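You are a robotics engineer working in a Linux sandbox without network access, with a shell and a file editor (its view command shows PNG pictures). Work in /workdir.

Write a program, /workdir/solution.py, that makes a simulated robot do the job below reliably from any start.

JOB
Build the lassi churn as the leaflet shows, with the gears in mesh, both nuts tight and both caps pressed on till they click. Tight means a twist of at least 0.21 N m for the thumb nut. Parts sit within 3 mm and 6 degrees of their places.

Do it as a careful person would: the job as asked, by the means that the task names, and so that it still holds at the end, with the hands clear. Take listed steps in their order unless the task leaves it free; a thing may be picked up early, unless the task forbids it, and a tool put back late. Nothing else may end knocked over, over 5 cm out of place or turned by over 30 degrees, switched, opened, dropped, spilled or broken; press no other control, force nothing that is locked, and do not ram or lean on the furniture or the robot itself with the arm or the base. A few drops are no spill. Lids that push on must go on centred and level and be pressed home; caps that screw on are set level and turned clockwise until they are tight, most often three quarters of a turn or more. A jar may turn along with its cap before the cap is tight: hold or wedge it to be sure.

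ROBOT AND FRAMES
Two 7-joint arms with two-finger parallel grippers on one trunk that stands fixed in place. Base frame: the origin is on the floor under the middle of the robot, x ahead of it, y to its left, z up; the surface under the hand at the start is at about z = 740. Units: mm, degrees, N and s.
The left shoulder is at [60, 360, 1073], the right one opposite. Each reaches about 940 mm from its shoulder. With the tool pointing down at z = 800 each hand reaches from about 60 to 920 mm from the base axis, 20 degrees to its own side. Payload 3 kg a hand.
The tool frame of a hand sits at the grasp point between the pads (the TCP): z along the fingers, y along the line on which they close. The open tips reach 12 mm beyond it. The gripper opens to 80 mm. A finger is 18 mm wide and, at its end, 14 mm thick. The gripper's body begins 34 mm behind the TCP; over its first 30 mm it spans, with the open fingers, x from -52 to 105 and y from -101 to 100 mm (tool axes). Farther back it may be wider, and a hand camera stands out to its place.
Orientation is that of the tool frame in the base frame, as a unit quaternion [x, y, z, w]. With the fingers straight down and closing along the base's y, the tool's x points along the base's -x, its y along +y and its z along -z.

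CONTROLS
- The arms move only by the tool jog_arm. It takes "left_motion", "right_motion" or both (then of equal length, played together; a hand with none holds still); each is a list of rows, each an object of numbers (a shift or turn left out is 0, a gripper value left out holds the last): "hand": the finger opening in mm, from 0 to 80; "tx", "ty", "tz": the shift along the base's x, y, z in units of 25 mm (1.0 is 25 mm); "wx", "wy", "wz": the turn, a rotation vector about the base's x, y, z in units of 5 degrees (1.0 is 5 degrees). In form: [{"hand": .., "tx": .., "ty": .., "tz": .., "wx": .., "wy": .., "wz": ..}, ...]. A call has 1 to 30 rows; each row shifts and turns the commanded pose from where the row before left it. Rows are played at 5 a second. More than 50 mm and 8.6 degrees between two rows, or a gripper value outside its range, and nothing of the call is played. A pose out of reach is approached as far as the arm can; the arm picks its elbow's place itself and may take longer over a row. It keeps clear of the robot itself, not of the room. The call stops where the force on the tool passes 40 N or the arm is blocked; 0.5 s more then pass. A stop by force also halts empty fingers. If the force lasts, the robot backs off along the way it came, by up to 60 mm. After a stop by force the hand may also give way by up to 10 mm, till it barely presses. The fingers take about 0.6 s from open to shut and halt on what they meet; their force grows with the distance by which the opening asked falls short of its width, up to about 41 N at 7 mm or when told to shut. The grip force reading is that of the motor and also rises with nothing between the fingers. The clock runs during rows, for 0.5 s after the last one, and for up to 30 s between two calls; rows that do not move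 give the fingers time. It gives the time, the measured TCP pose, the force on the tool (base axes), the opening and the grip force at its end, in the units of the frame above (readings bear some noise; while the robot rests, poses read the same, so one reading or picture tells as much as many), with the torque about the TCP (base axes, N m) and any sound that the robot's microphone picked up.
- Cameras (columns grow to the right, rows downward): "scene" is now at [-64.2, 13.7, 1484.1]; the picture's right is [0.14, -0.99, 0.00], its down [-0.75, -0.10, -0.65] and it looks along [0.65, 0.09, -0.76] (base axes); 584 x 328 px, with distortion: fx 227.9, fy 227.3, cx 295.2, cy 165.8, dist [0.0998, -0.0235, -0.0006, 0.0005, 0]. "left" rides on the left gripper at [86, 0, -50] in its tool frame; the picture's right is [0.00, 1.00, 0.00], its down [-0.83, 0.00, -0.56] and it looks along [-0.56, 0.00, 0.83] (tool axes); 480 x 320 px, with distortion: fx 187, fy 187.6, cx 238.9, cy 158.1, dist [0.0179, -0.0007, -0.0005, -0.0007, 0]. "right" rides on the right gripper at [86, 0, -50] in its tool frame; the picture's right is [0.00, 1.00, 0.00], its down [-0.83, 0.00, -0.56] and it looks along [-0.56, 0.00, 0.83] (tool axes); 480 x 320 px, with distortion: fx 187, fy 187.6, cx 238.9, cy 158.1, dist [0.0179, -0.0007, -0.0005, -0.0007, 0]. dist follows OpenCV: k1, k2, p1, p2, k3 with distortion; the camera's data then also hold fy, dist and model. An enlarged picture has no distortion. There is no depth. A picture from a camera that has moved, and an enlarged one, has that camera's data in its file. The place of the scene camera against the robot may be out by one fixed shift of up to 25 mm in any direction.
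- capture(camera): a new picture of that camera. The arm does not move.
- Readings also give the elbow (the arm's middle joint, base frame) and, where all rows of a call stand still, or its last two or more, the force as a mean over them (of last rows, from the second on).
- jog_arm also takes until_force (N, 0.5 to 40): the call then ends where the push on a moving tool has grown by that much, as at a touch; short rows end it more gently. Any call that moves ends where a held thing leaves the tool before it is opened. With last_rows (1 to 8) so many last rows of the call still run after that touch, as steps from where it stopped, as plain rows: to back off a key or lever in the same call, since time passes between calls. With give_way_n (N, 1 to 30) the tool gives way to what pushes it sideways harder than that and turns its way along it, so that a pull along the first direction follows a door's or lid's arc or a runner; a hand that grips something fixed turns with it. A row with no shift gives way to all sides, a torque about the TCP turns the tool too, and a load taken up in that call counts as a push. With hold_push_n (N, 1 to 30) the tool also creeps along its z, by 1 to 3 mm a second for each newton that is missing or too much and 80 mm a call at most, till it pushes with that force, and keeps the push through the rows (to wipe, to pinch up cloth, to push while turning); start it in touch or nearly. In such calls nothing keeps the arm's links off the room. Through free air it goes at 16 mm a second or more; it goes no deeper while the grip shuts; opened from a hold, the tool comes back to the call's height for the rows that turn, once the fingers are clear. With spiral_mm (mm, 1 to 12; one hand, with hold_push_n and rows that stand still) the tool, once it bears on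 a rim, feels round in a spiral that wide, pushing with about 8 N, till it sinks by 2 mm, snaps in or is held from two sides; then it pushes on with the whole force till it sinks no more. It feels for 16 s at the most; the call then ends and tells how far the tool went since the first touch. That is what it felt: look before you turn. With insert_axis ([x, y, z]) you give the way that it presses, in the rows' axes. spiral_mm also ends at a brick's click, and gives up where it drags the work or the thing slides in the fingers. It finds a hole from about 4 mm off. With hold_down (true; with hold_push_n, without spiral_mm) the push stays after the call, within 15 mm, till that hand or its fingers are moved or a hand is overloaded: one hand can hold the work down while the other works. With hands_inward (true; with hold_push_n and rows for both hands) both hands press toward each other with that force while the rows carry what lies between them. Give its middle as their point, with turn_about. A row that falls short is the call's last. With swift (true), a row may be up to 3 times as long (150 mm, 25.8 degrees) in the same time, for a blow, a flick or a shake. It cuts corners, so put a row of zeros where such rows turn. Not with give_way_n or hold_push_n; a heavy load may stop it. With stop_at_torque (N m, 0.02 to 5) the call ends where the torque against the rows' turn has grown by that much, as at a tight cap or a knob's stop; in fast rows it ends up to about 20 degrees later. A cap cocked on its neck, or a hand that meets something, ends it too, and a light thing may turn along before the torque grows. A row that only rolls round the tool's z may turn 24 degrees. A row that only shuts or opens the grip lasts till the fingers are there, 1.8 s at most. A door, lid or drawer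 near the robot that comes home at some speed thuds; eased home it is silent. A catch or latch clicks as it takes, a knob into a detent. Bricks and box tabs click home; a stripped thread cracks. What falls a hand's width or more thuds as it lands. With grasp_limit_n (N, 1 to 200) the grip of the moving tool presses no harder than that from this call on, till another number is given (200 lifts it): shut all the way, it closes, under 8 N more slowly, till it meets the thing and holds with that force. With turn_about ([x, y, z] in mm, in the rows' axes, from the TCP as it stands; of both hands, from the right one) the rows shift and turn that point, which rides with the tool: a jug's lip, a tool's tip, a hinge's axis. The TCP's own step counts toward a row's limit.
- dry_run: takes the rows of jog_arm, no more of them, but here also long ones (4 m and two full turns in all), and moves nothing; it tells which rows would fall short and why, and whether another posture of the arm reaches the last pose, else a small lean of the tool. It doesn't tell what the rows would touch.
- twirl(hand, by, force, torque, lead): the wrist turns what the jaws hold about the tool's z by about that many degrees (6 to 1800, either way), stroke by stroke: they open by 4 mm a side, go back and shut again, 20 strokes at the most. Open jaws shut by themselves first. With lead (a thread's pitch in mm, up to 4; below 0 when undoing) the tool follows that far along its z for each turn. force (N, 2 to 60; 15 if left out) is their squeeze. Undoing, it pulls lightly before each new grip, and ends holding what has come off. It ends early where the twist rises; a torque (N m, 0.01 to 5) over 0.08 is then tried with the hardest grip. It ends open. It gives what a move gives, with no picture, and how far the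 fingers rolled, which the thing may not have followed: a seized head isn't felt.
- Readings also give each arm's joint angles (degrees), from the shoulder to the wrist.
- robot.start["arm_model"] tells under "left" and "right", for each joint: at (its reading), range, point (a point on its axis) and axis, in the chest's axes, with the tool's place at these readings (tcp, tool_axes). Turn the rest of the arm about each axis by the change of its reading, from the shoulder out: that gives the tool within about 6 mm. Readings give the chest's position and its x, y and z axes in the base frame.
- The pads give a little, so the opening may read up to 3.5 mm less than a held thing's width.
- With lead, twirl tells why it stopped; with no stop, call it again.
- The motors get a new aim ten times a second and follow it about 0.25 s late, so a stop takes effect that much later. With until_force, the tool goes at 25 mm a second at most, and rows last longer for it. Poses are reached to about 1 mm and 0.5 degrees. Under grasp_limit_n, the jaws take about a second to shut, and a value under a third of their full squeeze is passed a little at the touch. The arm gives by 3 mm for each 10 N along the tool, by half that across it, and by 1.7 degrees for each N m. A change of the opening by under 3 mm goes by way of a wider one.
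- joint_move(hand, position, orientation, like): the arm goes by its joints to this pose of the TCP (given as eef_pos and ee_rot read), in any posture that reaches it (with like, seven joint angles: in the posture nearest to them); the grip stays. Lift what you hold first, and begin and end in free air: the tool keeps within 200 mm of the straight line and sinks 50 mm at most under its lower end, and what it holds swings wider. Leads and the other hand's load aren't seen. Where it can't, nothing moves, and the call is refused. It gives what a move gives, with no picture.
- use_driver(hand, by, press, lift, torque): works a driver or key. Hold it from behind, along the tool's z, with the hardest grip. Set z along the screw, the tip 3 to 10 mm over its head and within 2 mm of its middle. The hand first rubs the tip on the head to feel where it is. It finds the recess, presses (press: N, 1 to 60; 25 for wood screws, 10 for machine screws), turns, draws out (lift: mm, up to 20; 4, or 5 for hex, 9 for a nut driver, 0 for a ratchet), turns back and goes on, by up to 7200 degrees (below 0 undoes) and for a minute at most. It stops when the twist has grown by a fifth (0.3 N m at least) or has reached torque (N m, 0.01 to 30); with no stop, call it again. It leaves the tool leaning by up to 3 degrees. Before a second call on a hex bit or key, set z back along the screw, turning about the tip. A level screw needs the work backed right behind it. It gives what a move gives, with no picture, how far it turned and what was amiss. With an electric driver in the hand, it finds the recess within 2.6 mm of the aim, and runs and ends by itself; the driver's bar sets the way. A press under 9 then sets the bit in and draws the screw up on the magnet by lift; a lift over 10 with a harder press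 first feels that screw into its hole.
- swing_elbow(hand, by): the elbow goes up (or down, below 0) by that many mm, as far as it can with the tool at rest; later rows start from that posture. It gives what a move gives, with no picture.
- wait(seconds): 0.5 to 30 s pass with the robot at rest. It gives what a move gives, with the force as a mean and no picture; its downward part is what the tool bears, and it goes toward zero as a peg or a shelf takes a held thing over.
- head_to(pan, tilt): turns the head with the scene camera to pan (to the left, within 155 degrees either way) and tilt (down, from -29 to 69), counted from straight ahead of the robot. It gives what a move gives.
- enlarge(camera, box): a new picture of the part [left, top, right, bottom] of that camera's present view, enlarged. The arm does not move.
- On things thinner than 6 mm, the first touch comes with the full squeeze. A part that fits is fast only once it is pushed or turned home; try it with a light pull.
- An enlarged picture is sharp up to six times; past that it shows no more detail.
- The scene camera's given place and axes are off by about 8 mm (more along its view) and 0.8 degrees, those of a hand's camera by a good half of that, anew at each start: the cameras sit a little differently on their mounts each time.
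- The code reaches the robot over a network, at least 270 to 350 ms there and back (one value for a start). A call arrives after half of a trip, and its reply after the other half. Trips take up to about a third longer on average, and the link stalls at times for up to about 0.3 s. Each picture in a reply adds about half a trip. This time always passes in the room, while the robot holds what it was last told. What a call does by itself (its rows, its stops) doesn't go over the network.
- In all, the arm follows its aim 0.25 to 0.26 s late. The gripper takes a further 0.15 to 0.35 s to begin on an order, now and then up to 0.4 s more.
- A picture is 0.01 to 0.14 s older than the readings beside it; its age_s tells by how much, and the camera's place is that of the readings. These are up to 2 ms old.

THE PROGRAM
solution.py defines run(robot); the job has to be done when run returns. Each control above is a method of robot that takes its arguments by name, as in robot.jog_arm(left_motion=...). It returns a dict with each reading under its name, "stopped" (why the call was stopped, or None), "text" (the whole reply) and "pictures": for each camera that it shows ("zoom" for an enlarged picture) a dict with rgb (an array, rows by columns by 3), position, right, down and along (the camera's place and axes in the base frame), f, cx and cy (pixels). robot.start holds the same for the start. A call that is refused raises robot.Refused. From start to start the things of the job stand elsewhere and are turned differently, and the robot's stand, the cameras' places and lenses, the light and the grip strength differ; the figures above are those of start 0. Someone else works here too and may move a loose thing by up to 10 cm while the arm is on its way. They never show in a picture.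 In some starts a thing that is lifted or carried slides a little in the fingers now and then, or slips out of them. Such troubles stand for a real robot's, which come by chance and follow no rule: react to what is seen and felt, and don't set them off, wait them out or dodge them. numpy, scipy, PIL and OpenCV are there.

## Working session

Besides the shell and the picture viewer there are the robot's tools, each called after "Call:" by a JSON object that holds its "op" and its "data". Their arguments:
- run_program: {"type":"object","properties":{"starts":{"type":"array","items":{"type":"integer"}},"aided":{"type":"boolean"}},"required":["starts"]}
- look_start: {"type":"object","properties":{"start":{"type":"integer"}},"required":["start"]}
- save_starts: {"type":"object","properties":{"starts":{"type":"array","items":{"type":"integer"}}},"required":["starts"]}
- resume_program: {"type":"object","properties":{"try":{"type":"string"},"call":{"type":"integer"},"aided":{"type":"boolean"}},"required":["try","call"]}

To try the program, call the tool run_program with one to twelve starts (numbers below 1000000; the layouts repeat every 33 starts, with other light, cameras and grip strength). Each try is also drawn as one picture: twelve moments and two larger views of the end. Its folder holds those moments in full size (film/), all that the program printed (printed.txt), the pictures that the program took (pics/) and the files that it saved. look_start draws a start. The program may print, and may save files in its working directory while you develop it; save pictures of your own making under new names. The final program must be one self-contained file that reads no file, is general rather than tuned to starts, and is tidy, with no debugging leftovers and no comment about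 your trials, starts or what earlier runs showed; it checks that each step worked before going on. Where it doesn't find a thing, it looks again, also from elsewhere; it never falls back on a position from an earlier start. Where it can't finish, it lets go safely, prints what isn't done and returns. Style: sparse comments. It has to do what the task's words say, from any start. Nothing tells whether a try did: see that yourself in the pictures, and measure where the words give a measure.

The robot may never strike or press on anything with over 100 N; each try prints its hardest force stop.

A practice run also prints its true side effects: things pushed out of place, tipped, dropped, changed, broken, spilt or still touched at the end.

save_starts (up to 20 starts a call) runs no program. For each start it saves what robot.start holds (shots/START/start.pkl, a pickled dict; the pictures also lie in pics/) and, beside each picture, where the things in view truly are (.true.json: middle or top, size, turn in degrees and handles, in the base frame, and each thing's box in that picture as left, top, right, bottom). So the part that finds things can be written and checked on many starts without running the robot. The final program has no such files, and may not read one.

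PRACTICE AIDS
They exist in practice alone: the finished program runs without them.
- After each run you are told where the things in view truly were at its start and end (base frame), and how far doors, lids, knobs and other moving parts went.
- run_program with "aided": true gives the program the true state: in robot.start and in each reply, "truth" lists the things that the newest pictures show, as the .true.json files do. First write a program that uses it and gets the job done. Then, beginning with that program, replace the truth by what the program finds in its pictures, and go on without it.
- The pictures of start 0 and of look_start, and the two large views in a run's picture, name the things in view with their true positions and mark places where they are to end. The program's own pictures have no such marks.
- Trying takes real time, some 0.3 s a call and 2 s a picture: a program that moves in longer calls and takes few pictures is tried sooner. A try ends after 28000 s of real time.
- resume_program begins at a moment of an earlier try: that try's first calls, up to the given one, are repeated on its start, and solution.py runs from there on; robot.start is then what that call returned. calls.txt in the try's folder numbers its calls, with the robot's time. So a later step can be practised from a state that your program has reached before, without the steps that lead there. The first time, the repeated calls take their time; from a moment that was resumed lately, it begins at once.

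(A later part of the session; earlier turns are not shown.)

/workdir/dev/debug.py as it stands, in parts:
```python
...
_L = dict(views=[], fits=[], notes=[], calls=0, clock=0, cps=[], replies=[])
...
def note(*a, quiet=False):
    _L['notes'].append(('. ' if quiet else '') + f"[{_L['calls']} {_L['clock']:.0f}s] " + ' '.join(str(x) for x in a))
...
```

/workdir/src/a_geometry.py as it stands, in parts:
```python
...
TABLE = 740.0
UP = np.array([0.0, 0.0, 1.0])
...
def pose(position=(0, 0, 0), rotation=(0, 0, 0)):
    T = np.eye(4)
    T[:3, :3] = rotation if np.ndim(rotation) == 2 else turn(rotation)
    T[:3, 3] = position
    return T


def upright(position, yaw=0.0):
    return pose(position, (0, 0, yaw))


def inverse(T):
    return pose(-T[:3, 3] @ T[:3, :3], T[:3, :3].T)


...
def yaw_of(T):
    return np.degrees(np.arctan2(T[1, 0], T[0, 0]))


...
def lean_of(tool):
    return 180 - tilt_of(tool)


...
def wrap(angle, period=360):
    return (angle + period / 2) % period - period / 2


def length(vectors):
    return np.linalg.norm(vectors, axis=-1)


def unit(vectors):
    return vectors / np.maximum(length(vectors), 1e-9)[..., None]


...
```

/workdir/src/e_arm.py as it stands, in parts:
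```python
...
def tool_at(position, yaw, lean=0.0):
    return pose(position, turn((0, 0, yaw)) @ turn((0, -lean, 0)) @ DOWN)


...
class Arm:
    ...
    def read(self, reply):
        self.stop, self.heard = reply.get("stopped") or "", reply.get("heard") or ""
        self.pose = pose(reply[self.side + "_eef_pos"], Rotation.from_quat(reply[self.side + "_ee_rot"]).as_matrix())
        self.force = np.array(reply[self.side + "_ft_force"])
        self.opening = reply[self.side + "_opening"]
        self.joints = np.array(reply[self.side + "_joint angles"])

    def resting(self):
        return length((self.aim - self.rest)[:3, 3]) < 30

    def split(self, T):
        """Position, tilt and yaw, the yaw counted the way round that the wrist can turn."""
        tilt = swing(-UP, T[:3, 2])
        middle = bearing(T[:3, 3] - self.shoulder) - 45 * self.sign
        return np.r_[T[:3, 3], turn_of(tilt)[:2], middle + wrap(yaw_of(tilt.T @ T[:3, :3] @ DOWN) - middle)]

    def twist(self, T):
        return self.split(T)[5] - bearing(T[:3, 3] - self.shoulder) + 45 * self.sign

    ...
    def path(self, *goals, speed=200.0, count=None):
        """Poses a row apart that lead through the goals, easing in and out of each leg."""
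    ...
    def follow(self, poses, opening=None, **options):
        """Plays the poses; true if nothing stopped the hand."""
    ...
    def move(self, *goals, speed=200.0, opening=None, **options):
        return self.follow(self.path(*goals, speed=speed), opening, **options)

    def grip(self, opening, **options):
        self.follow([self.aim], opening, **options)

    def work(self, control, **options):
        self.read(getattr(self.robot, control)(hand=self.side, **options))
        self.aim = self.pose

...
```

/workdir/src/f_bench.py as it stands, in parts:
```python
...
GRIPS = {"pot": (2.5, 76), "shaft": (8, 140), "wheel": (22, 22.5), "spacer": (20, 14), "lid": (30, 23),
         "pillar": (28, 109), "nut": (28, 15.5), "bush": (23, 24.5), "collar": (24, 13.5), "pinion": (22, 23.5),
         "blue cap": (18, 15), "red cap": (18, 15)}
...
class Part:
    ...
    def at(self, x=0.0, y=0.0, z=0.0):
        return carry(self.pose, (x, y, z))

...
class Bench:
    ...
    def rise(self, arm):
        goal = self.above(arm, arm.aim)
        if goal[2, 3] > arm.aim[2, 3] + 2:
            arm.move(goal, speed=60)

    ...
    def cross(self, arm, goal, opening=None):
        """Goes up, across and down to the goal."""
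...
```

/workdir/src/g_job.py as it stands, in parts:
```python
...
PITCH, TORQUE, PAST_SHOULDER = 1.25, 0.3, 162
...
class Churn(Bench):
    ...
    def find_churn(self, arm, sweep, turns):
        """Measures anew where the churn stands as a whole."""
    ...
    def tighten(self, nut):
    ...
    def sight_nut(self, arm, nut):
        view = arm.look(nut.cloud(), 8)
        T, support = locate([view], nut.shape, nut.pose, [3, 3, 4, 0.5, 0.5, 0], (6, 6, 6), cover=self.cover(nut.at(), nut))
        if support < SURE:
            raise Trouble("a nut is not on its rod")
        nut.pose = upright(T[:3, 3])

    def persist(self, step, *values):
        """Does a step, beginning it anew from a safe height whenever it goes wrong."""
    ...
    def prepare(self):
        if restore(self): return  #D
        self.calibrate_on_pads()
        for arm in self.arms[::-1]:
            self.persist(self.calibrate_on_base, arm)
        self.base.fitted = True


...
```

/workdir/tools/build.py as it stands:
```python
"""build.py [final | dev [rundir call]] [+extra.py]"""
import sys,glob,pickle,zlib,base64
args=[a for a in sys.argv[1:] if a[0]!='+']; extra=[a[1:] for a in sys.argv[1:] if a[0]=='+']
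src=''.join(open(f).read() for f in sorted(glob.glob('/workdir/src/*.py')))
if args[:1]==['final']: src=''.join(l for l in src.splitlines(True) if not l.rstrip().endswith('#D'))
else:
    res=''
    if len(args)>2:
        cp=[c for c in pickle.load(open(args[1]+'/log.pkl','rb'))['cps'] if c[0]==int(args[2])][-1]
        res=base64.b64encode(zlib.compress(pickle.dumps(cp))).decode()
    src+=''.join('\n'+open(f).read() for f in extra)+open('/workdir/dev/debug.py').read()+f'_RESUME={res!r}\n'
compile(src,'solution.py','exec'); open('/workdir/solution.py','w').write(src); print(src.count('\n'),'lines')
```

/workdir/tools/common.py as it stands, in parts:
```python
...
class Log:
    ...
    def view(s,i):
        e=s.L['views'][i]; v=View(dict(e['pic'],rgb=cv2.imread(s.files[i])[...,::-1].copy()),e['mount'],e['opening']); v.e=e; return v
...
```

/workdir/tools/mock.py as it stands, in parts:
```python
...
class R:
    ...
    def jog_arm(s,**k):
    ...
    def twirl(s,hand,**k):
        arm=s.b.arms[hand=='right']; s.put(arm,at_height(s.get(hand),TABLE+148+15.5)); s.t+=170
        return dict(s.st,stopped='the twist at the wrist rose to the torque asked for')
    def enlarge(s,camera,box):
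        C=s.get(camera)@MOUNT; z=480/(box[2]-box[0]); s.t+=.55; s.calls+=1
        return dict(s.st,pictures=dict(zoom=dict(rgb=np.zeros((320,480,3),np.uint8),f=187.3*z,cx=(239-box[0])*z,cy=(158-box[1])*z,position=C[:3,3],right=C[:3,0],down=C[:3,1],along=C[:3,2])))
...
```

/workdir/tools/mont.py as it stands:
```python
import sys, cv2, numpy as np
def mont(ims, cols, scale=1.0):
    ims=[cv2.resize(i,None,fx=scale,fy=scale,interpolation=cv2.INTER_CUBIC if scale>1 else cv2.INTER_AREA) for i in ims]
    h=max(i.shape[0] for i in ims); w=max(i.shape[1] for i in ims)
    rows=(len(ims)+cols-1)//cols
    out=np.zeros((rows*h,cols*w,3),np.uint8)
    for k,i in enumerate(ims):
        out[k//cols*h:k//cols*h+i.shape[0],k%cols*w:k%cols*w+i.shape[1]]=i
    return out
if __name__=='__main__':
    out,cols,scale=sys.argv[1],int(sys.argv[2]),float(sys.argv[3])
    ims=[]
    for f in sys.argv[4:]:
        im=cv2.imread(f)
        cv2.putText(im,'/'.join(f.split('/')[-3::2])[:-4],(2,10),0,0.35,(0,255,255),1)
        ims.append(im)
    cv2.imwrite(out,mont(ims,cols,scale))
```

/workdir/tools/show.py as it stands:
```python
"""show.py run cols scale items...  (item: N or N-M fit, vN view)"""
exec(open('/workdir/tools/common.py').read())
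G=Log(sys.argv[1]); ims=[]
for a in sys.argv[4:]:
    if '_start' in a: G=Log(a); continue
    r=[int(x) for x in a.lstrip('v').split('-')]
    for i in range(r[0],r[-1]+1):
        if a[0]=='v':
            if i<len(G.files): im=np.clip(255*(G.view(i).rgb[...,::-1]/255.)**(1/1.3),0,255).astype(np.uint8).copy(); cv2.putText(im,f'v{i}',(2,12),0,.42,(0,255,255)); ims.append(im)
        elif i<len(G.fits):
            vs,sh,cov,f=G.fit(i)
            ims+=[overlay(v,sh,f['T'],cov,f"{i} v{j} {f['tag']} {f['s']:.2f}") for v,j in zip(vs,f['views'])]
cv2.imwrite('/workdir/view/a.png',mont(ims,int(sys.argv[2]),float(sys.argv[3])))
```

View /workdir/view/a.png

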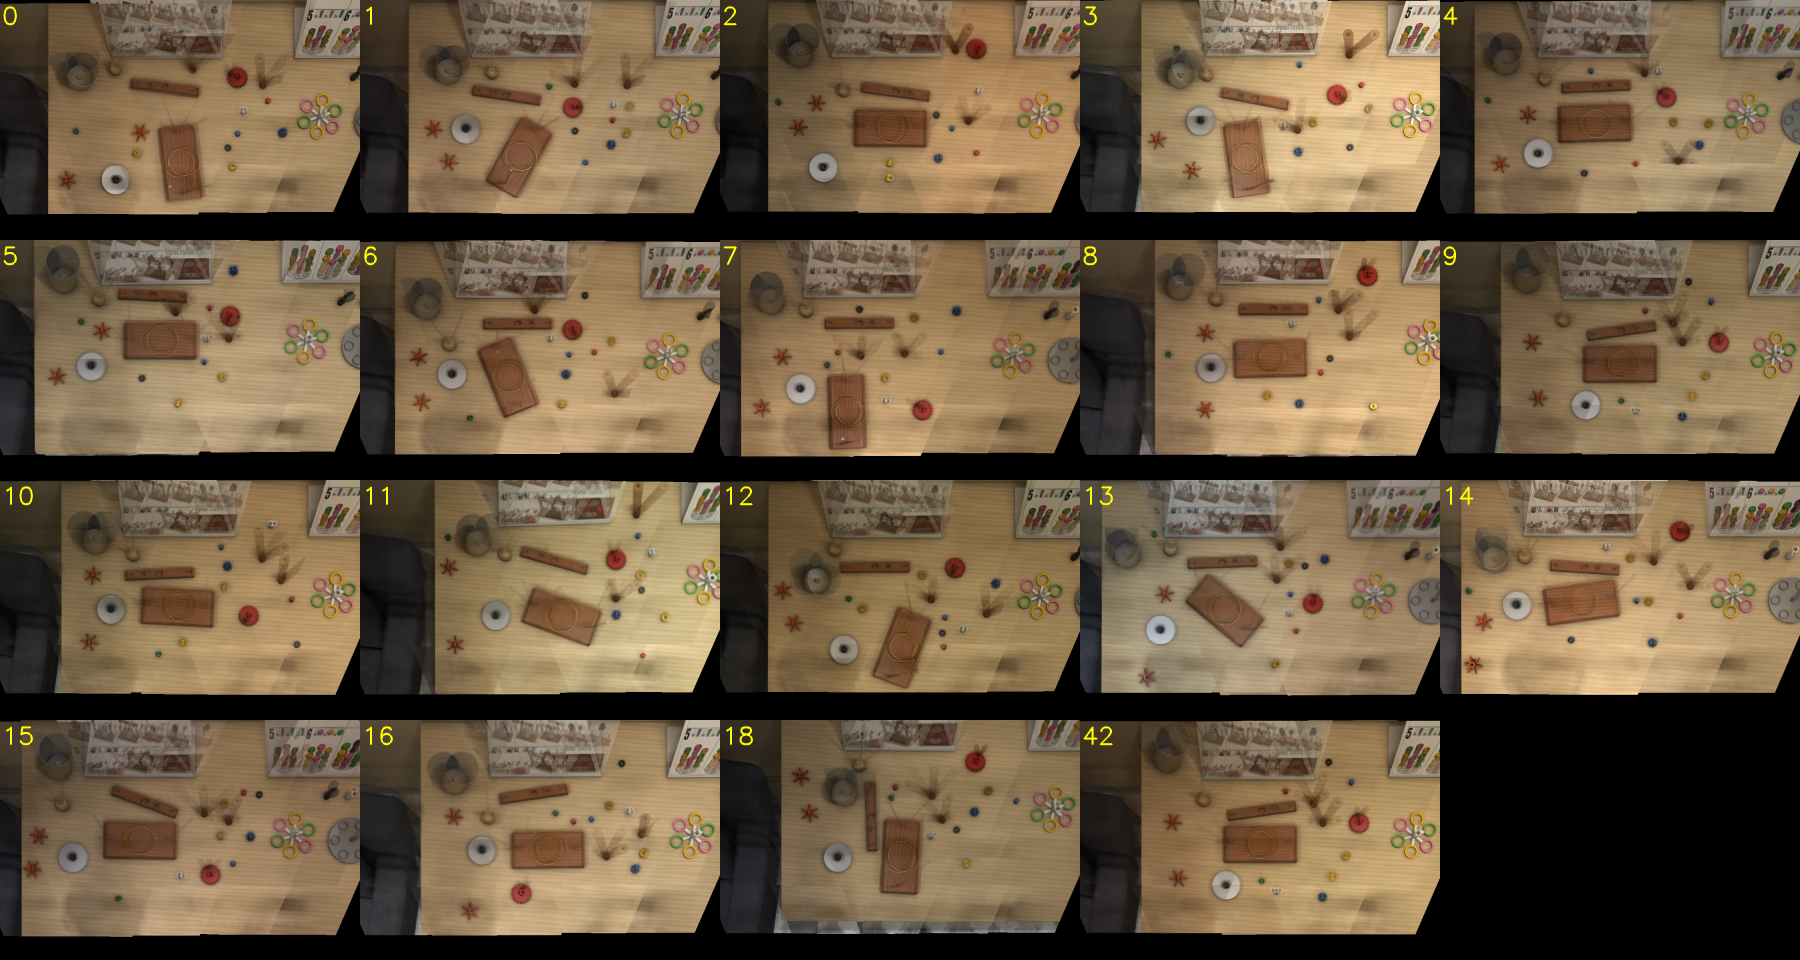

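```bash
cd /workdir && for d in runs/016_* runs/019_*; do echo -n "$(basename $d): "; grep "lowered" $d/notes.txt | awk '{k=$4 $5; if(k==p) n++; else {if(n>1) printf "%s x%d  ",p,n; n=1; p=k}} END{if(n>1) printf "%s x%d",p,n; print ""}'; done; tools/n 019_start12 318 12; tools/n 019_start42 118 22 | cut -c1-150; python3 tools/show.py 019_start12 3 1 97 99 101 142 144 | head
```

```text
016_start10: 
016_start11: lid131 x14  lid0 x3
016_start13: bridge134 x2  collar148 x5  bush137 x5  redcap x2
016_start14: 
016_start18: nut157 x5  redcap x2
016_start42: pillar22 x3  bridge134 x2  
016_start5: nut157 x2  redcap x5
016_start8: 
019_start1: nut157 x2  collar148 x5  bush137 x14  
019_start10: bridge134 x4  collar148 x11  crank162 x9  
019_start11: pillar22 x7  bridge134 x4  nut157 x2  
019_start12: nut157 x16  collar148 x3  bush137 x6  
019_start14: 
019_start16: bridge157 x3  nut157 x2  collar148 x5  bush137 x5  redcap x5
019_start42: shaft40 x3  shaft26 x14  nut157 x2  collar148 x4  
019_start8: pillar22 x8  bridge134 x5  nut157 x5  
[318 1104s] TROUBLE the nut does not go into its place
[321 1107s] fit103 sight_mark rod [323.9 59.2 902. ] 0.0 tilt 0.0 d [-0.3 -0.4 -0. ] 0.7
[322 1107s] fit104 inspect nut [294.4 -1.2 949.9] -26.5 tilt 0.2 d [-0. -0.2 -0.1] 0.91 ([294, -2, 957], [950, 965], -171, 0)
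[322 1107s] held nut [-0.2 -0. 0.1] [0. 0.2 0. ] 0.91 26.8
[324 1111s] fit105 inspect nut [323.6 58.4 911.1] -26.5 tilt 0.3 d [0. 0.1 0. ] 0.92 ([323, 58, 919], [911, 926], -171, 0)
[324 1111s] held nut [ 0.1 0. -0.1] [-0. 0.1 -0. ] 0.92 26.8
[325 1115s] lowered nut 157 [-0.4 -0.1 -1.3] [ 0.3 -0.4 -2.5] True
[326 1178s] reply twirl {'fingers rolled': 1040, 'strokes': 7}
[326 1178s] twirl [ 322.8 59.7 908. -1.5 0. -236.5] [-0.1 0.3 0.4] 42.0 [ 44.7 -8.3 4.2 156.7 3.3 30.5 -190.4]
[328 1180s] fit106 sight_nut nut [323.3 60.1 892.3] -26.4 tilt 0.1 d [0.6 1.5 0.1] 0.83 ([323, 60, 900], [892, 907], -131, 0)
[330 1243s] reply twirl {'fingers rolled': 900, 'strokes': 6}
[330 1243s] twirl [ 322.6 59.7 904.6 -0.7 -0.3 -237. ] [ 1.2 -0.1 0.2] 42.0 [ 44.6 -7.6 4.4 156.6 1.5 30.4 -189.3]
[119 214s] fit31 inspect shaft [581.1 23.7 801.8] 17.9 tilt 0.4 d [-0.4 0.4 1.6] 0.46 ([581, 18, 867], [788, 947], -112, 1)
[120 214s] fit32 inspect shaft [572.9 67. 808.2] 18.0 tilt 17.6 d [-8.5 43.6 8. ] 0.44
[120 214s] held shaft [-0.6 0. -1.6] [0.1 0.4 0.1] 0.46 4.5
[121 220s] lowered shaft 40 [-0.8 -1.2 0. ] [0.2 0.5 0.4] True
[122 221s] lowered shaft 26 [-1. -1.2 13.9] [-0.3 -1.1 1. ] True
[124 224s] lowered shaft 26 [-0.7 -1.9 13.9] [ 0.9 0.7 -0.6] True
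[126 226s] fit33 inspect shaft [580.3 26.7 780.2] 18.1 tilt 0.5 d [-1. 2.5 -3.4] 0.62 ([580, 21, 849], [769, 928], -111, 1)
[126 226s] held shaft [1.8 0.1 3.4] [0.3 0.3 0.1] 0.62 4.5
[127 228s] lowered shaft 26 [-0.6 -0.4 10.6] [-0.7 0.1 -0.2] True
[129 232s] lowered shaft 26 [-0.8 -1.6 10.4] [ 0.4 0.7 -0.2] True
[131 235s] lowered shaft 26 [-0.6 -0.4 10.5] [-0.3 -0.2 0.4] True
[133 238s] lowered shaft 26 [-0.5 -0.6 10.6] [0.3 0. 0.2] True
[135 242s] lowered shaft 26 [-0.9 -1.1 10.3] [-0.2 0. -0.4] True
[137 243s] fit34 inspect shaft [580.6 25.2 776.8] 18.2 tilt 0.5 d [-1.7 1.6 -3.6] 0.57 ([581, 20, 849], [770, 929], -111, 2)
[138 243s] fit35 inspect shaft [586. -4.1 782.6] 17.5 tilt 10.7 d [ 3.8 -27.7 2.3] 0.5 ([581, 20, 849], [770, 929], -111, 2)
[138 243s] held shaft [1.8 0. 3.6] [ 0.5 0.1 -0.1] 0.57 4.7
[139 246s] lowered shaft 26 [-1.1 -0.4 6.9] [1. 0.1 0.4] True
[141 250s] lowered shaft 26 [-0.2 0.1 6.6] [ 1. -0.4 0. ] True
[143 252s] lowered shaft 26 [-0.3 -0.3 6.8] [-0.6 -0.3 -0.6] True
[145 256s] lowered shaft 26 [-0.2 -0.6 6.6] [0.2 0.2 0.3] True
[147 259s] lowered shaft 26 [-0.1 -0.4 6.8] [-0.3 0.7 0.8] True
[149 260s] fit36 inspect shaft [579.8 23.6 774.9] 18.1 tilt 0.3 d [ 0.5 1.6 -1.8] 0.54 ([580, 18, 849], [770, 929], -111, 3)
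```

View /workdir/view/a.png

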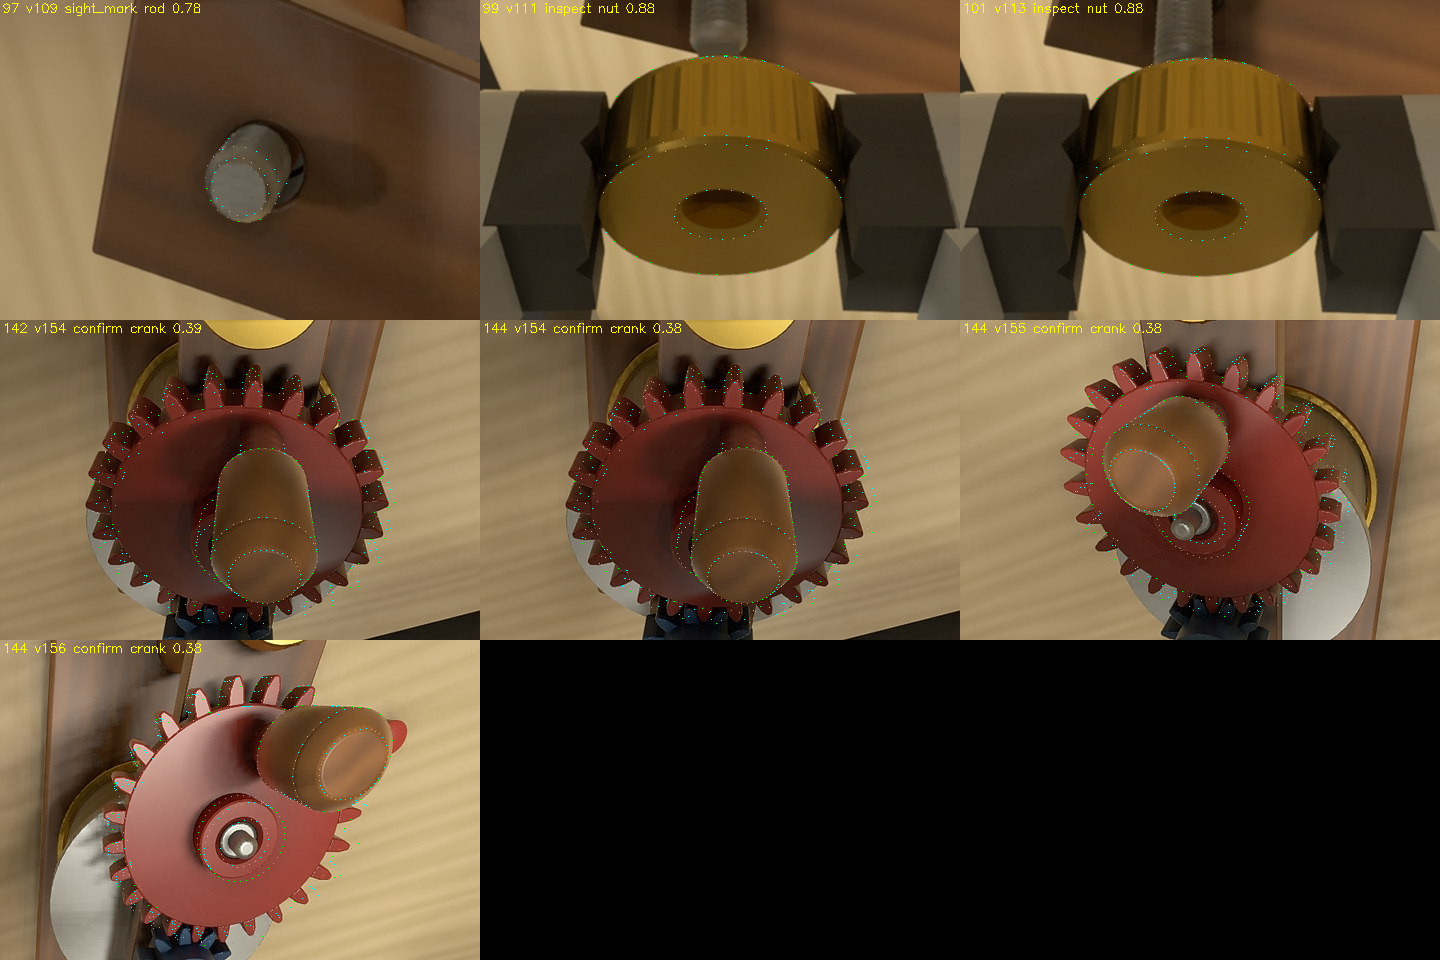

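```bash
cd /workdir && cat > tools/feeds.py <<'E'
import sys,glob,re
for d in sorted(sum((glob.glob('/workdir/runs/'+g) for g in sys.argv[1:]),[])):
    groups=[]
    for l in open(d+'/notes.txt'):
        m=re.match(r'\[(\d+) \d+s\] lowered (.*?) (\d+) \[(.*?)\] \[(.*?)\] (\w+)',l)
        if m:
            k=(m[2],m[3])
            if not groups or groups[-1][0]!=k or groups[-1][2][-1][0][2]<2: groups.append((k,m[1],[]))
            groups[-1][2].append(([float(x) for x in m[4].split()],[float(x) for x in m[5].split()]))
    for k,c,g in groups:
        if len(g)>1: print(d.split('/')[-1][1:].replace('_start','/'),c,*k,'h',*[f'{e[0][2]:.0f}' for e in g],'| F',*[f'{(e[1][0]**2+e[1][1]**2)**.5:.0f}' for e in g])
E
python3 tools/feeds.py '016_*' '019_*' | cut -c1-170
```

```text
16/11 153 lid 131 h 47 47 47 47 47 47 47 47 47 47 47 47 47 47 | F 0 1 1 0 1 0 2 1 1 0 0 1 0 1
16/13 235 bridge 134 h 14 -0 | F 2 2
16/13 328 collar 148 h 28 28 28 28 1 | F 1 0 0 1 0
16/13 356 bush 137 h 11 11 12 11 1 | F 0 2 0 0 0
16/13 464 red cap 179 h 4 -1 | F 1 1
16/18 224 nut 157 h 4 5 4 -1 | F 1 0 2 0
16/42 196 pillar 22 h 43 26 -0 | F 4 3 1
16/42 239 bridge 134 h 3 2 | F 1 1
16/5 396 red cap 179 h 5 5 5 5 -0 | F 0 1 1 1 1
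19/1 363 collar 148 h 29 28 28 16 0 | F 0 1 1 2 1
19/1 393 bush 137 h 11 11 12 12 11 11 12 11 12 11 12 12 11 12 | F 1 1 1 0 1 0 1 1 1 0 2 1 1 0
19/10 209 bridge 134 h 14 14 14 0 | F 1 2 0 0
19/10 312 collar 148 h 28 28 28 28 22 26 31 29 28 28 0 | F 1 0 0 0 0 5 3 3 1 1 2
19/10 392 crank 162 h 13 13 13 13 13 6 9 10 -2 | F 1 0 1 2 1 1 0 3 3
19/11 281 pillar 22 h 77 72 54 58 62 65 -0 | F 3 2 1 4 4 0 1
19/11 315 bridge 134 h 10 10 9 -0 | F 1 1 1 1
19/12 288 nut 157 h 4 5 4 6 4 4 5 6 4 4 5 6 5 5 -1 | F 1 1 1 0 1 1 1 0 2 2 1 0 1 1 0
19/12 362 collar 148 h 3 3 0 | F 0 0 0
19/12 388 bush 137 h 11 10 11 12 11 0 | F 0 0 0 1 1 1
19/16 294 bridge 157 h 4 4 -2 | F 1 0 1
19/16 373 collar 148 h 28 28 28 28 0 | F 1 1 0 1 1
19/16 405 bush 137 h 11 11 11 12 0 | F 1 0 0 1 1
19/16 507 red cap 179 h 3 4 4 -2 | F 1 1 1 0
19/42 115 shaft 40 h 16 16 0 | F 0 0 1
19/42 122 shaft 26 h 14 14 11 10 10 11 10 7 7 7 7 7 6 6 | F 1 1 1 1 0 0 0 1 1 1 0 1 1 1
19/42 428 collar 148 h 28 28 28 0 | F 0 1 0 0
19/8 172 pillar 22 h 46 49 31 32 28 23 27 -0 | F 5 2 4 4 4 4 4 1
19/8 226 bridge 134 h 15 8 14 15 0 | F 1 2 1 1 1
19/8 279 nut 157 h 5 5 6 -1 | F 1 0 1 4
```

```bash
cd /workdir && tools/n 019_start42 104 16 | cut -c1-150; cat > /tmp/b.py <<'E'
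exec(open('/workdir/tools/common.py').read())
import re
np.set_printoptions(precision=1)
res={}
for d in sorted(glob.glob('/workdir/runs/016_*')+glob.glob('/workdir/runs/019_*')):
    G=Log(d); L=G.L
    for i,f in enumerate(G.fits):
        if not f['tag'].startswith(('confirm','sight_nut')) or f['s']<.5: continue
        k=f['tag'].split(' ',1)[1]
        j=i-1
        if not G.fits[j]['tag'].startswith('inspect'): continue
        ins=G.fits[j]
        while not G.fits[j]['tag'].startswith(('sight_mark','sight_shaft')): j-=1
        m=G.fits[j]; vi=G.view(ins['views'][0]); held=inverse(vi.tool)@ins['T']; side=vi.e['side']
        c=L['views'][f['views'][0]]['call']
        r=[r for cc,name,kw,r in L['replies'] if cc<c and 'until_force' in kw][-1]
        tool=pose(r[side+'_eef_pos'],Rotation.from_quat(r[side+'_ee_rot']).as_matrix())
        e=(tool@held-m['T'])[:3,3]*[1,1,0]; x=unit(tool[:3,0]*[1,1,0]); y=np.cross(x,UP)
        vm=G.view(m['views'][0]); ray=vm.camera[:3,3]-m['T'][:3,3]; ray=ray/ray[2]
        res.setdefault(k,[]).append((e@x,e@y,ray@x,ray@y,lean_of(tool),side=='left',int(d.split('start')[1])))
for k,v in res.items():
    v=np.array(v); print(k,len(v),'mean',v[:,:2].mean(0),'sd',v[:,:2].std(0),'ray',v[:,2:4].mean(0))
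v=np.concatenate([res[k] for k in('nut','collar','bush','pinion','crank','blue cap','red cap','pillar')])
for n in np.unique(v[:,6]):
    for s in(0,1):
        w=v[(v[:,6]==n)&(v[:,5]==s)]
        if len(w)>2: print(int(n),s,len(w),w[:,:2].mean(0),w[:,:2].std(0))
E
python3 /tmp/b.py
```

```text
[105 195s] gripped shaft 8.1 [-0.5 0.1 -0.6]
[106 195s] fit25 inspect shaft [749. 234.7 744.5] 46.2 tilt 1.9 d [ 0.8 -1.5 0.2] 0.65 ([747, 232, 824], [744, 904], -74, 2)
[106 195s] held shaft [-0.4 -0.1 -0.2] [ 0.1 -0.5 0. ] 0.65 8.1
[109 201s] fit26 sight_mark socket [580.2 21.9 785. ] 0.0 tilt 0.0 d [ 0. -0.6 -0. ] 0.96
[110 201s] fit27 inspect shaft [579.6 19. 930.4] 18.1 tilt 1.0 d [ 0.1 -3.2 2.7] 0.17 ([579, 23, 981], [902, 1061], -112, 1)
[111 201s] fit28 inspect shaft [578.1 33.6 923.1] 18.0 tilt 4.3 d [-1.5 11.4 -4.7] 0.51 ([579, 23, 982], [902, 1061], -112, 1)
[111 201s] held shaft [ 0.9 -0. 5.1] [-0. 4.3 0. ] 0.51 4.5
[113 206s] fit29 inspect shaft [582.9 21.6 804.8] 18.0 tilt 0.6 d [ 0.4 -1.2 -2.7] 0.46 ([582, 16, 866], [786, 946], -112, 4)
[114 206s] fit30 inspect shaft [583.1 17.8 799.2] 18.0 tilt 3.1 d [ 0.6 -5. -8.2] 0.67 ([582, 16, 866], [786, 946], -112, 4)
[114 206s] held shaft [3.8 0.1 8.2] [ 0.1 -3.3 0. ] 0.67 4.5
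[115 209s] lowered shaft 40 [-0.8 0.2 16.2] [ 0.3 -0.4 -0.4] True
[117 212s] lowered shaft 40 [-1.2 -0.4 16.5] [ 0.1 -0.4 0.8] True
[119 214s] fit31 inspect shaft [581.1 23.7 801.8] 17.9 tilt 0.4 d [-0.4 0.4 1.6] 0.46 ([581, 18, 867], [788, 947], -112, 1)
[120 214s] fit32 inspect shaft [572.9 67. 808.2] 18.0 tilt 17.6 d [-8.5 43.6 8. ] 0.44
[120 214s] held shaft [-0.6 0. -1.6] [0.1 0.4 0.1] 0.46 4.5
[121 220s] lowered shaft 40 [-0.8 -1.2 0. ] [0.2 0.5 0.4] True
pot 16 mean [ 0.3 -0.2] sd [0.7 0.8] ray [0.3 0.1]
wheel 25 mean [ 0.4 -0.5] sd [4.7 2. ] ray [ 0.3 -0. ]
spacer 12 mean [1.1 0.2] sd [1.3 0.9] ray [0.3 0. ]
shaft 4 mean [-0.3  0. ] sd [0.5 0.8] ray [ 0.3 -0. ]
lid 11 mean [-0.  -0.2] sd [0.7 0.9] ray [ 0.2 -0. ]
pillar 22 mean [-0.9 -0.1] sd [0.7 0.8] ray [ 0.3 -0. ]
bridge 11 mean [-35.  -38.7] sd [89.4 37.5] ray [ 0.1 -0. ]
nut 21 mean [0.1 0.1] sd [0.9 0.5] ray [0.3 0. ]
collar 10 mean [0.3 0. ] sd [0.8 0.5] ray [0.3 0. ]
bush 10 mean [ 0.5 -0.2] sd [1.  0.7] ray [0.3 0.1]
pinion 10 mean [-0.4  0.1] sd [0.6 0.7] ray [0.3 0. ]
crank 9 mean [0.  0.1] sd [0.9 0.8] ray [0.3 0.1]
blue cap 9 mean [-0.6 -0.4] sd [0.5 1.1] ray [0.3 0. ]
red cap 9 mean [ 0.3 -0.1] sd [0.8 0.7] ray [0.3 0.1]
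1 0 10 [ 0.3 -0.2] [0.8 0.5]
5 0 5 [1.3 0.1] [0.4 0.2]
5 1 5 [-0.5  1. ] [0.5 0.2]
8 0 10 [-0.6  0. ] [0.8 0.6]
10 0 8 [ 0.1 -0.3] [0.7 0.5]
11 0 10 [-0.1 -1.2] [0.6 0.8]
12 0 5 [-0.1 -0.1] [0.3 0.2]
13 0 6 [-0.2  0.5] [0.8 0.8]
13 1 4 [-0.8 -0.2] [0.4 0.3]
16 0 9 [ 1.  -0.1] [0.9 0.5]
18 0 9 [-1.5  0. ] [0.3 0.6]
42 0 11 [-0.8  0.5] [0.6 0.3]
```

```bash
cd /workdir && cat > solution.py <<'E'
import numpy as np
def run(robot):
    out=[]
    def P(*a): out.append(' '.join(str(x) for x in a))
    def jog(rows,**k): return robot.jog_arm(left_motion=rows,**k)
    def tz(n=8):
        v=[robot.wait(seconds=0.5)['left_wrist_torque'][2] for _ in range(n)]
        return round(float(np.mean(v)),3), round(float(np.std(v)),3)
    def truth():
        r=robot.enlarge(camera='left',box=[60,40,420,280])
        return [(t['name'][-4:],t['yaw'],t['centre'][:2]) for t in r['truth'] if t['name'] in('thumb nut','churn base') and t['centre'][2]>800]
    try:
        jog([{'wz':3.4}]*10); r=jog([{'hand':0}],grasp_limit_n=200); P('grip',r['left_gripper_force'],r['left_opening'],tz(12),truth())
        for k in range(3):
            r=jog([{'wz':-1.1}]*30,stop_at_torque=0.12); P(r['stopped'],tz(),truth())
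            jog([{'hand':40}]); 
            if r['stopped']: break
            jog([{'wz':3.3}]*10); jog([{'hand':0}])
        j=r['left_joint angles'][6]; P(j)
        jog([{'wz':(-40-j)/50}]*10); r=jog([{'hand':0}]); P('regrip',r['left_joint angles'][6],tz(),truth())
        for k in range(12):
            r=jog([{'wz':-.3}]*2); P('step',k,tz(),truth())
        for k in range(3):
            r=jog([{'wz':-.3}]*10); P('long',k,r['left_wrist_torque'][2],tz(20),truth())
        jog([{'hand':40}]); jog([{'wz':1.6}]*10)
        for t in (.2,.22,.24,.26,.28,.3):
            jog([{'hand':0}]); r=jog([{'wz':-.2}]*15,stop_at_torque=t); P('jog',t,(r['stopped'] or '')[:60],tz(6)); jog([{'hand':40}])
        for t in (.2,.22,.24,.26,.28,.22,.24,.26,.28):
            r=robot.twirl(hand='left',by=60,force=30,lead=1.25,torque=t); P('twirl',t,r['stopped'],r.get('fingers rolled'),r.get('strokes'),truth())
    finally:
        open('notes.txt','w').write('\n'.join(out))
E
```

```text
(no output)
```

Call:
{"op": "resume_program", "data": {"try": "019_start12", "call": 237, "aided": true}}

```text
start 12: the program ran to its end; ended at 1152 s after 310 calls; force stops 0; side effects: none; picture: runs/020_start12/film.png
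truly, at the start (base frame, mm): churn base middle [419.0, 16.0, 821.0], turned 160.0 degrees; churn pot middle [671.0, 336.0, 784.0], turned 95.0 degrees; churn shaft middle [786.0, 267.0, 824.0], turned -97.0 degrees; paddle wheel middle [510.0, 422.0, 749.0], turned -141.0 degrees; paddle wheel middle [634.0, 464.0, 749.0], turned -62.0 degrees; paddle spacer middle [604.0, 218.0, 746.0], turned -108.0 degrees; pot lid middle [413.0, 235.0, 751.0], turned 28.0 degrees; pillar middle [603.0, -92.0, 796.0], turned 60.0 degrees; pillar middle [550.0, -299.0, 796.0], turned 103.0 degrees; bridge middle [721.0, 118.0, 765.0], turned -89.0 degrees; shaft bush middle [489.0, -211.0, 749.0], turned 17.0 degrees; axle collar middle [477.0, -134.0, 744.0], turned -139.0 degrees; small gear middle [661.0, -332.0, 750.0], turned 150.0 degrees; crank gear middle [720.0, -181.0, 767.0], turned 163.0 degrees; thumb nut middle [692.0, -58.0, 747.0], turned 21.0 degrees; thumb nut middle [565.0, 165.0, 747.0], turned -139.0 degrees
truly, at the end (base frame, mm): churn base middle [420.0, 15.0, 821.0], turned 159.0 degrees; churn pot middle [421.0, 15.0, 806.0], turned 61.0 degrees; churn shaft middle [421.0, 15.0, 845.0], turned -119.0 degrees; paddle wheel middle [421.0, 15.0, 797.0], turned -179.0 degrees; paddle wheel middle [421.0, 14.0, 827.0], turned -119.0 degrees; paddle spacer middle [421.0, 15.0, 812.0], turned -117.0 degrees; pot lid middle [421.0, 14.0, 855.0], turned -7.0 degrees; pillar middle [317.0, 53.0, 818.0], turned 91.0 degrees; pillar middle [523.0, -24.0, 818.0], turned 153.0 degrees; bridge middle [421.0, 14.0, 899.0], turned -21.0 degrees; shaft bush middle [489.0, -211.0, 749.0], turned 17.0 degrees; axle collar middle [477.0, -134.0, 744.0], turned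 -139.0 degrees; small gear middle [661.0, -332.0, 750.0], turned 150.0 degrees; crank gear middle [720.0, -181.0, 767.0], turned 163.0 degrees; thumb nut middle [523.0, -24.0, 895.0], turned 37.0 degrees; thumb nut middle [565.0, 165.0, 747.0], turned -139.0 degrees
```

```bash
cd /workdir; cat runs/020_start12/notes.txt | sed 's/\.0,/,/g'
```

```text
grip 21.1 27.3 (0.017, 0.026) [('base', 160, [418, 15.0]), (' nut', -156, [521, -23.0])]
None (-0.02, 0.011) [('base', 160, [418, 15.0]), (' nut', 55, [522, -23.0])]
stopped in row 2 (left hand): the torque grew by the amount asked; the commanded pose is now the measured one (0.01, 0.012) [('base', 160, [418, 15.0]), (' nut', 57, [522, -23.0])]
-45.2
regrip -40.4 (0.009, 0.018) [('base', 160, [418, 15.0]), (' nut', 57, [521, -23.0])]
step 0 (0.035, 0.032) [('base', 160, [418, 15.0]), (' nut', 54, [521, -23.0])]
step 1 (0.034, 0.023) [('base', 160, [418, 15.0]), (' nut', 51, [521, -23.0])]
step 2 (0.041, 0.023) [('base', 160, [418, 15.0]), (' nut', 51, [521, -23.0])]
step 3 (0.005, 0.035) [('base', 160, [418, 15.0]), (' nut', 51, [521, -23.0])]
step 4 (-0.013, 0.029) [('base', 160, [418, 15.0]), (' nut', 51, [521, -23.0])]
step 5 (-0.02, 0.024) [('base', 160, [418, 15.0]), (' nut', 51, [521, -23.0])]
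step 6 (-0.037, 0.017) [('base', 160, [418, 15.0]), (' nut', 51, [521, -23.0])]
step 7 (0.026, 0.024) [('base', 160, [418, 15.0]), (' nut', 51, [522, -23.0])]
step 8 (0.054, 0.015) [('base', 160, [419, 15.0]), (' nut', 49, [522, -23.0])]
step 9 (0.073, 0.016) [('base', 160, [419, 15.0]), (' nut', 47, [522, -23.0])]
step 10 (0.091, 0.023) [('base', 160, [419, 15.0]), (' nut', 45, [522, -23.0])]
step 11 (0.095, 0.017) [('base', 160, [419, 15.0]), (' nut', 44, [522, -23.0])]
long 0 0.08 (-0.018, 0.019) [('base', 160, [419, 15.0]), (' nut', 44, [522, -23.0])]
long 1 0.22 (0.118, 0.031) [('base', 160, [419, 15.0]), (' nut', 43, [522, -23.0])]
long 2 0.13 (0.005, 0.042) [('base', 160, [419, 15.0]), (' nut', 42, [522, -23.0])]
jog 0.2 stopped in row 4 (left hand): the torque grew by the amount  (0.01, 0.054)
jog 0.22 stopped in row 3 (left hand): the torque grew by the amount  (0.082, 0.033)
jog 0.24 stopped in row 3 (left hand): the torque grew by the amount  (0.112, 0.028)
jog 0.26  (-0.015, 0.043)
jog 0.28  (0.1, 0.024)
jog 0.3  (0.035, 0.034)
twirl 0.2 the twist at the wrist rose to the torque asked for 2.0 2 [('base', 160, [419, 15.0]), (' nut', 40, [522, -23.0])]
twirl 0.22 the twist at the wrist rose to the torque asked for 2.0 2 [('base', 160, [419, 15.0]), (' nut', 40, [522, -23.0])]
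twirl 0.24 None 60.0 3 [('base', 160, [419, 15.0]), (' nut', 39, [522, -23.0])]
twirl 0.26 the twist at the wrist rose to the torque asked for 51.0 4 [('base', 160, [420, 15.0]), (' nut', 39, [523, -23.0])]
twirl 0.28 None 60.0 2 [('base', 160, [420, 15.0]), (' nut', 39, [523, -23.0])]
twirl 0.22 None 60.0 3 [('base', 160, [420, 15.0]), (' nut', 38, [523, -23.0])]
twirl 0.24 None 60.0 3 [('base', 160, [420, 15.0]), (' nut', 38, [523, -23.0])]
twirl 0.26 None 60.0 3 [('base', 159, [420, 15.0]), (' nut', 37, [523, -24.0])]
twirl 0.28 None 60.0 2 [('base', 159, [420, 15.0]), (' nut', 37, [523, -24.0])]
```

```bash
cd /workdir && python3 - <<'E'
import pickle,glob,os
seen={}
for d in sorted(glob.glob('runs/*')):
    if not os.path.exists(d+'/log.pkl'): continue
    try: L=pickle.load(open(d+'/log.pkl','rb'))
    except Exception: continue
    g=[max([r.get(s+'_gripper_force',0) for c,name,kw,r in L.get('replies',[])]+[0]) for s in('left','right')]
    if max(g)>5: seen[int(d.split('start')[1])]=g
print(sorted(seen.items(),key=lambda e:max(e[1])))
E
cat > dev/e7.py <<'E'
def _tighten(self, nut):
    arm = next(arm for arm in self.arms if not arm.resting())
    height = GRIPS["nut"][1]
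    def centre():
        arm.load = None
        if arm.opening < 38: arm.grip(44)
        self.sight_nut(arm, nut)
        tr = _L['views'][-1]['truth']
        n = min((t for t in tr if t['name'] == 'thumb nut'), key=lambda t: length(np.array(t['centre']) - nut.at()))
        b = next(t for t in tr if t['name'] in ('churn base',))
        return wrap(n['yaw'] - b['yaw']), b['yaw'], round(nut.at()[2] - TABLE - nut.level, 1)
    def go(twist=None):
        yaw = arm.split(arm.aim)[5]
        arm.move(tool_at(nut.at(z=height), yaw if twist is None else yaw - arm.twist(arm.aim) + twist), speed=100)
    def twirl(tag, **k):
        arm.work('twirl', lead=PITCH, **k); r = _L['replies'][-1][3]
        note('X', tag, arm.stop[-22:], r.get('fingers rolled'), r.get('strokes'), *centre())
    arm.load = None
    twirl('run', by=1080.0, force=30.0); go()
    twirl('run', by=1080.0, force=30.0); go()
    twirl('seat', by=400.0, force=8.0); go()
    first = nut is self.part('nut')
    for t in (.1, .14, .18, .22, .26, .3) if first else (.1, .14):
        twirl(t, by=30.0, force=8.0, torque=t)
    for step, n, limit in ((6, 10, .36), (12, 6, .36), (23, 4, .36), (23, 4, .45)) if first else ((3, 15, .3), (3, 15, .3), (12, 5, .3), (12, 5, .3), (23, 4, .3), (23, 4, .3), (23, 4, .4)):
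        go(40); arm.grip(0, grasp_limit_n=200); y0 = arm.split(arm.pose)[5]
        arm.follow([arm.aim @ pose(rotation=(0, 0, step * (k + 1))) for k in range(n)], stop_at_torque=limit)
        s, y1 = arm.stop, arm.split(arm.pose)[5]; tz = _L['replies'][-1][3][arm.side + '_wrist_torque'][2]
        note('X roll', step, limit, 'torque' in s, round(y0 - y1), tz, *centre())
    self.rise(arm); self.find_churn(arm, 10, range(-6, 7, 2))
Churn.tighten = _tighten
def _build(self):
    self.prepare()
    for part in self.parts[7:12]:
        self.persist(self.fit, part)
        if part.kind == 'nut': self.tighten(part)
        if part.kind == "bridge" and abs(wrap(yaw_of(part.pose) - yaw_of(self.base.pose))) > 90:
            self.base.pose = self.base.pose @ upright((0, 0, 0), 180)
Churn.build = _build
E
python3 tools/build.py dev +dev/e7.py
```

```text
[(12, [21.8, 21.7]), (10, [24.7, 24.6]), (6, [26.5, 26.6]), (2, [27.8, 27.3]), (18, [28.8, 28.7]), (11, [28.5, 28.9]), (4, [30.5, 30.5]), (13, [31.5, 31.5]), (7, [31.6, 31.5]), (15, [32.5, 32.8]), (1, [34.7, 34.8]), (9, [35.6, 35.5]), (14, [37.4, 0.2]), (16, [39.6, 39.6]), (8, [39.7, 39.6]), (42, [39.7, 39.8]), (5, [40.7, 40.7]), (3, [41.7, 41.5]), (0, [41.6, 41.8])]
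1794 lines
```

Call:
{"op": "run_program", "data": {"starts": [12,10,8], "aided": true}}

```text
start 12: the program ran to its end; ended at 951 s after 277 calls; force stops 0; side effects: none; picture: runs/021_start12/film.png
truly, at the start (base frame, mm): churn base middle [419.0, 16.0, 821.0], turned 160.0 degrees; churn pot middle [671.0, 336.0, 784.0], turned 95.0 degrees; churn shaft middle [786.0, 267.0, 824.0], turned -97.0 degrees; paddle wheel middle [510.0, 422.0, 749.0], turned -141.0 degrees; paddle wheel middle [634.0, 464.0, 749.0], turned -62.0 degrees; paddle spacer middle [604.0, 218.0, 746.0], turned -108.0 degrees; pot lid middle [413.0, 235.0, 751.0], turned 28.0 degrees; pillar middle [603.0, -92.0, 796.0], turned 60.0 degrees; pillar middle [550.0, -299.0, 796.0], turned 103.0 degrees; bridge middle [721.0, 118.0, 765.0], turned -89.0 degrees; shaft bush middle [489.0, -211.0, 749.0], turned 17.0 degrees; axle collar middle [477.0, -134.0, 744.0], turned -139.0 degrees; small gear middle [661.0, -332.0, 750.0], turned 150.0 degrees; crank gear middle [720.0, -181.0, 767.0], turned 163.0 degrees; thumb nut middle [692.0, -58.0, 747.0], turned 21.0 degrees; thumb nut middle [565.0, 165.0, 747.0], turned -139.0 degrees
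truly, at the end (base frame, mm): churn base middle [421.0, 18.0, 821.0], turned 150.0 degrees; churn pot middle [671.0, 336.0, 784.0], turned 95.0 degrees; churn shaft middle [786.0, 267.0, 824.0], turned -97.0 degrees; paddle wheel middle [510.0, 422.0, 749.0], turned -141.0 degrees; paddle wheel middle [634.0, 464.0, 749.0], turned -62.0 degrees; paddle spacer middle [604.0, 218.0, 746.0], turned -108.0 degrees; pot lid middle [413.0, 235.0, 751.0], turned 28.0 degrees; pillar middle [326.0, 73.0, 818.0], turned 18.0 degrees; pillar middle [517.0, -36.0, 818.0], turned 122.0 degrees; bridge middle [421.0, 19.0, 899.0], turned -30.0 degrees; shaft bush middle [489.0, -211.0, 749.0], turned 17.0 degrees; axle collar middle [477.0, -134.0, 744.0], turned -139.0 degrees; small gear middle [661.0, -332.0, 750.0], turned 150.0 degrees; crank gear middle [720.0, -181.0, 767.0], turned 163.0 degrees; thumb nut middle [517.0, -36.0, 895.0], turned 20.0 degrees; thumb nut middle [326.0, 73.0, 895.0], turned 180.0 degrees
The churn is built.

start 10: the program ran to its end; ended at 873 s after 241 calls; force stops 0; side effects: none; picture: runs/021_start10/film.png
truly, at the start (base frame, mm): churn base middle [568.0, 32.0, 821.0], turned -93.0 degrees; churn pot middle [817.0, 341.0, 784.0], turned 28.0 degrees; churn shaft middle [765.0, 197.0, 824.0], turned -103.0 degrees; paddle wheel middle [439.0, 363.0, 749.0], turned -102.0 degrees; paddle wheel middle [688.0, 351.0, 749.0], turned -66.0 degrees; paddle spacer middle [395.0, 104.0, 746.0], turned -47.0 degrees; pot lid middle [561.0, 284.0, 751.0], turned -76.0 degrees; pillar middle [670.0, -355.0, 796.0], turned 43.0 degrees; pillar middle [752.0, -284.0, 796.0], turned -153.0 degrees; bridge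 middle [693.0, 101.0, 765.0], turned 93.0 degrees; shaft bush middle [875.0, -317.0, 749.0], turned 133.0 degrees; axle collar middle [431.0, -414.0, 744.0], turned 24.0 degrees; small gear middle [722.0, -154.0, 750.0], turned -108.0 degrees; crank gear middle [537.0, -233.0, 767.0], turned 149.0 degrees; thumb nut middle [437.0, 14.0, 747.0], turned 12.0 degrees; thumb nut middle [644.0, -143.0, 747.0], turned -61.0 degrees
truly, at the end (base frame, mm): churn base middle [559.0, 33.0, 821.0], turned -99.0 degrees; churn pot middle [817.0, 341.0, 784.0], turned 28.0 degrees; churn shaft middle [765.0, 197.0, 824.0], turned -103.0 degrees; paddle wheel middle [439.0, 363.0, 749.0], turned -102.0 degrees; paddle wheel middle [688.0, 351.0, 749.0], turned -66.0 degrees; paddle spacer middle [395.0, 104.0, 746.0], turned -47.0 degrees; pot lid middle [561.0, 284.0, 751.0], turned -76.0 degrees; pillar middle [541.0, -76.0, 818.0], turned 56.0 degrees; pillar middle [577.0, 141.0, 818.0], turned -120.0 degrees; bridge middle [560.0, 32.0, 899.0], turned 81.0 degrees; shaft bush middle [875.0, -317.0, 749.0], turned 133.0 degrees; axle collar middle [431.0, -414.0, 744.0], turned 24.0 degrees; small gear middle [722.0, -154.0, 750.0], turned -108.0 degrees; crank gear middle [537.0, -233.0, 767.0], turned 149.0 degrees; thumb nut middle [577.0, 141.0, 895.0], turned -54.0 degrees; thumb nut middle [541.0, -76.0, 895.0], turned -125.0 degrees
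The churn is built.

start 8: the program ran to its end; ended at 804 s after 234 calls; force stops 0; side effects: none; picture: runs/021_start8/film.png
truly, at the start (base frame, mm): churn base middle [600.0, -14.0, 821.0], turned -89.0 degrees; churn pot middle [872.0, 326.0, 784.0], turned 18.0 degrees; churn shaft middle [824.0, 187.0, 824.0], turned -83.0 degrees; paddle wheel middle [412.0, 230.0, 749.0], turned -34.0 degrees; paddle wheel middle [699.0, 228.0, 749.0], turned 105.0 degrees; paddle spacer middle [620.0, 368.0, 746.0], turned -154.0 degrees; pot lid middle [568.0, 208.0, 751.0], turned -90.0 degrees; pillar middle [685.0, -310.0, 796.0], turned -144.0 degrees; pillar middle [786.0, -268.0, 796.0], turned -166.0 degrees; bridge middle [785.0, -25.0, 765.0], turned -90.0 degrees; shaft bush middle [730.0, -95.0, 749.0], turned -147.0 degrees; axle collar middle [603.0, -237.0, 744.0], turned -56.0 degrees; small gear middle [434.0, -123.0, 750.0], turned -37.0 degrees; crank gear middle [912.0, -376.0, 767.0], turned 39.0 degrees; thumb nut middle [424.0, -397.0, 747.0], turned 64.0 degrees; thumb nut middle [464.0, -2.0, 747.0], turned -163.0 degrees
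truly, at the end (base frame, mm): churn base middle [592.0, -15.0, 821.0], turned -89.0 degrees; churn pot middle [872.0, 326.0, 784.0], turned 18.0 degrees; churn shaft middle [824.0, 187.0, 824.0], turned -83.0 degrees; paddle wheel middle [412.0, 230.0, 749.0], turned -34.0 degrees; paddle wheel middle [699.0, 228.0, 749.0], turned 105.0 degrees; paddle spacer middle [620.0, 368.0, 746.0], turned -154.0 degrees; pot lid middle [568.0, 208.0, 751.0], turned -90.0 degrees; pillar middle [590.0, 95.0, 818.0], turned -114.0 degrees; pillar middle [594.0, -125.0, 818.0], turned -147.0 degrees; bridge middle [593.0, -15.0, 899.0], turned -89.0 degrees; shaft bush middle [730.0, -95.0, 749.0], turned -147.0 degrees; axle collar middle [603.0, -237.0, 744.0], turned -56.0 degrees; small gear middle [434.0, -123.0, 750.0], turned -37.0 degrees; crank gear middle [912.0, -376.0, 767.0], turned 39.0 degrees; thumb nut middle [590.0, 95.0, 895.0], turned 79.0 degrees; thumb nut middle [594.0, -125.0, 895.0], turned 151.0 degrees
The churn is built.
```

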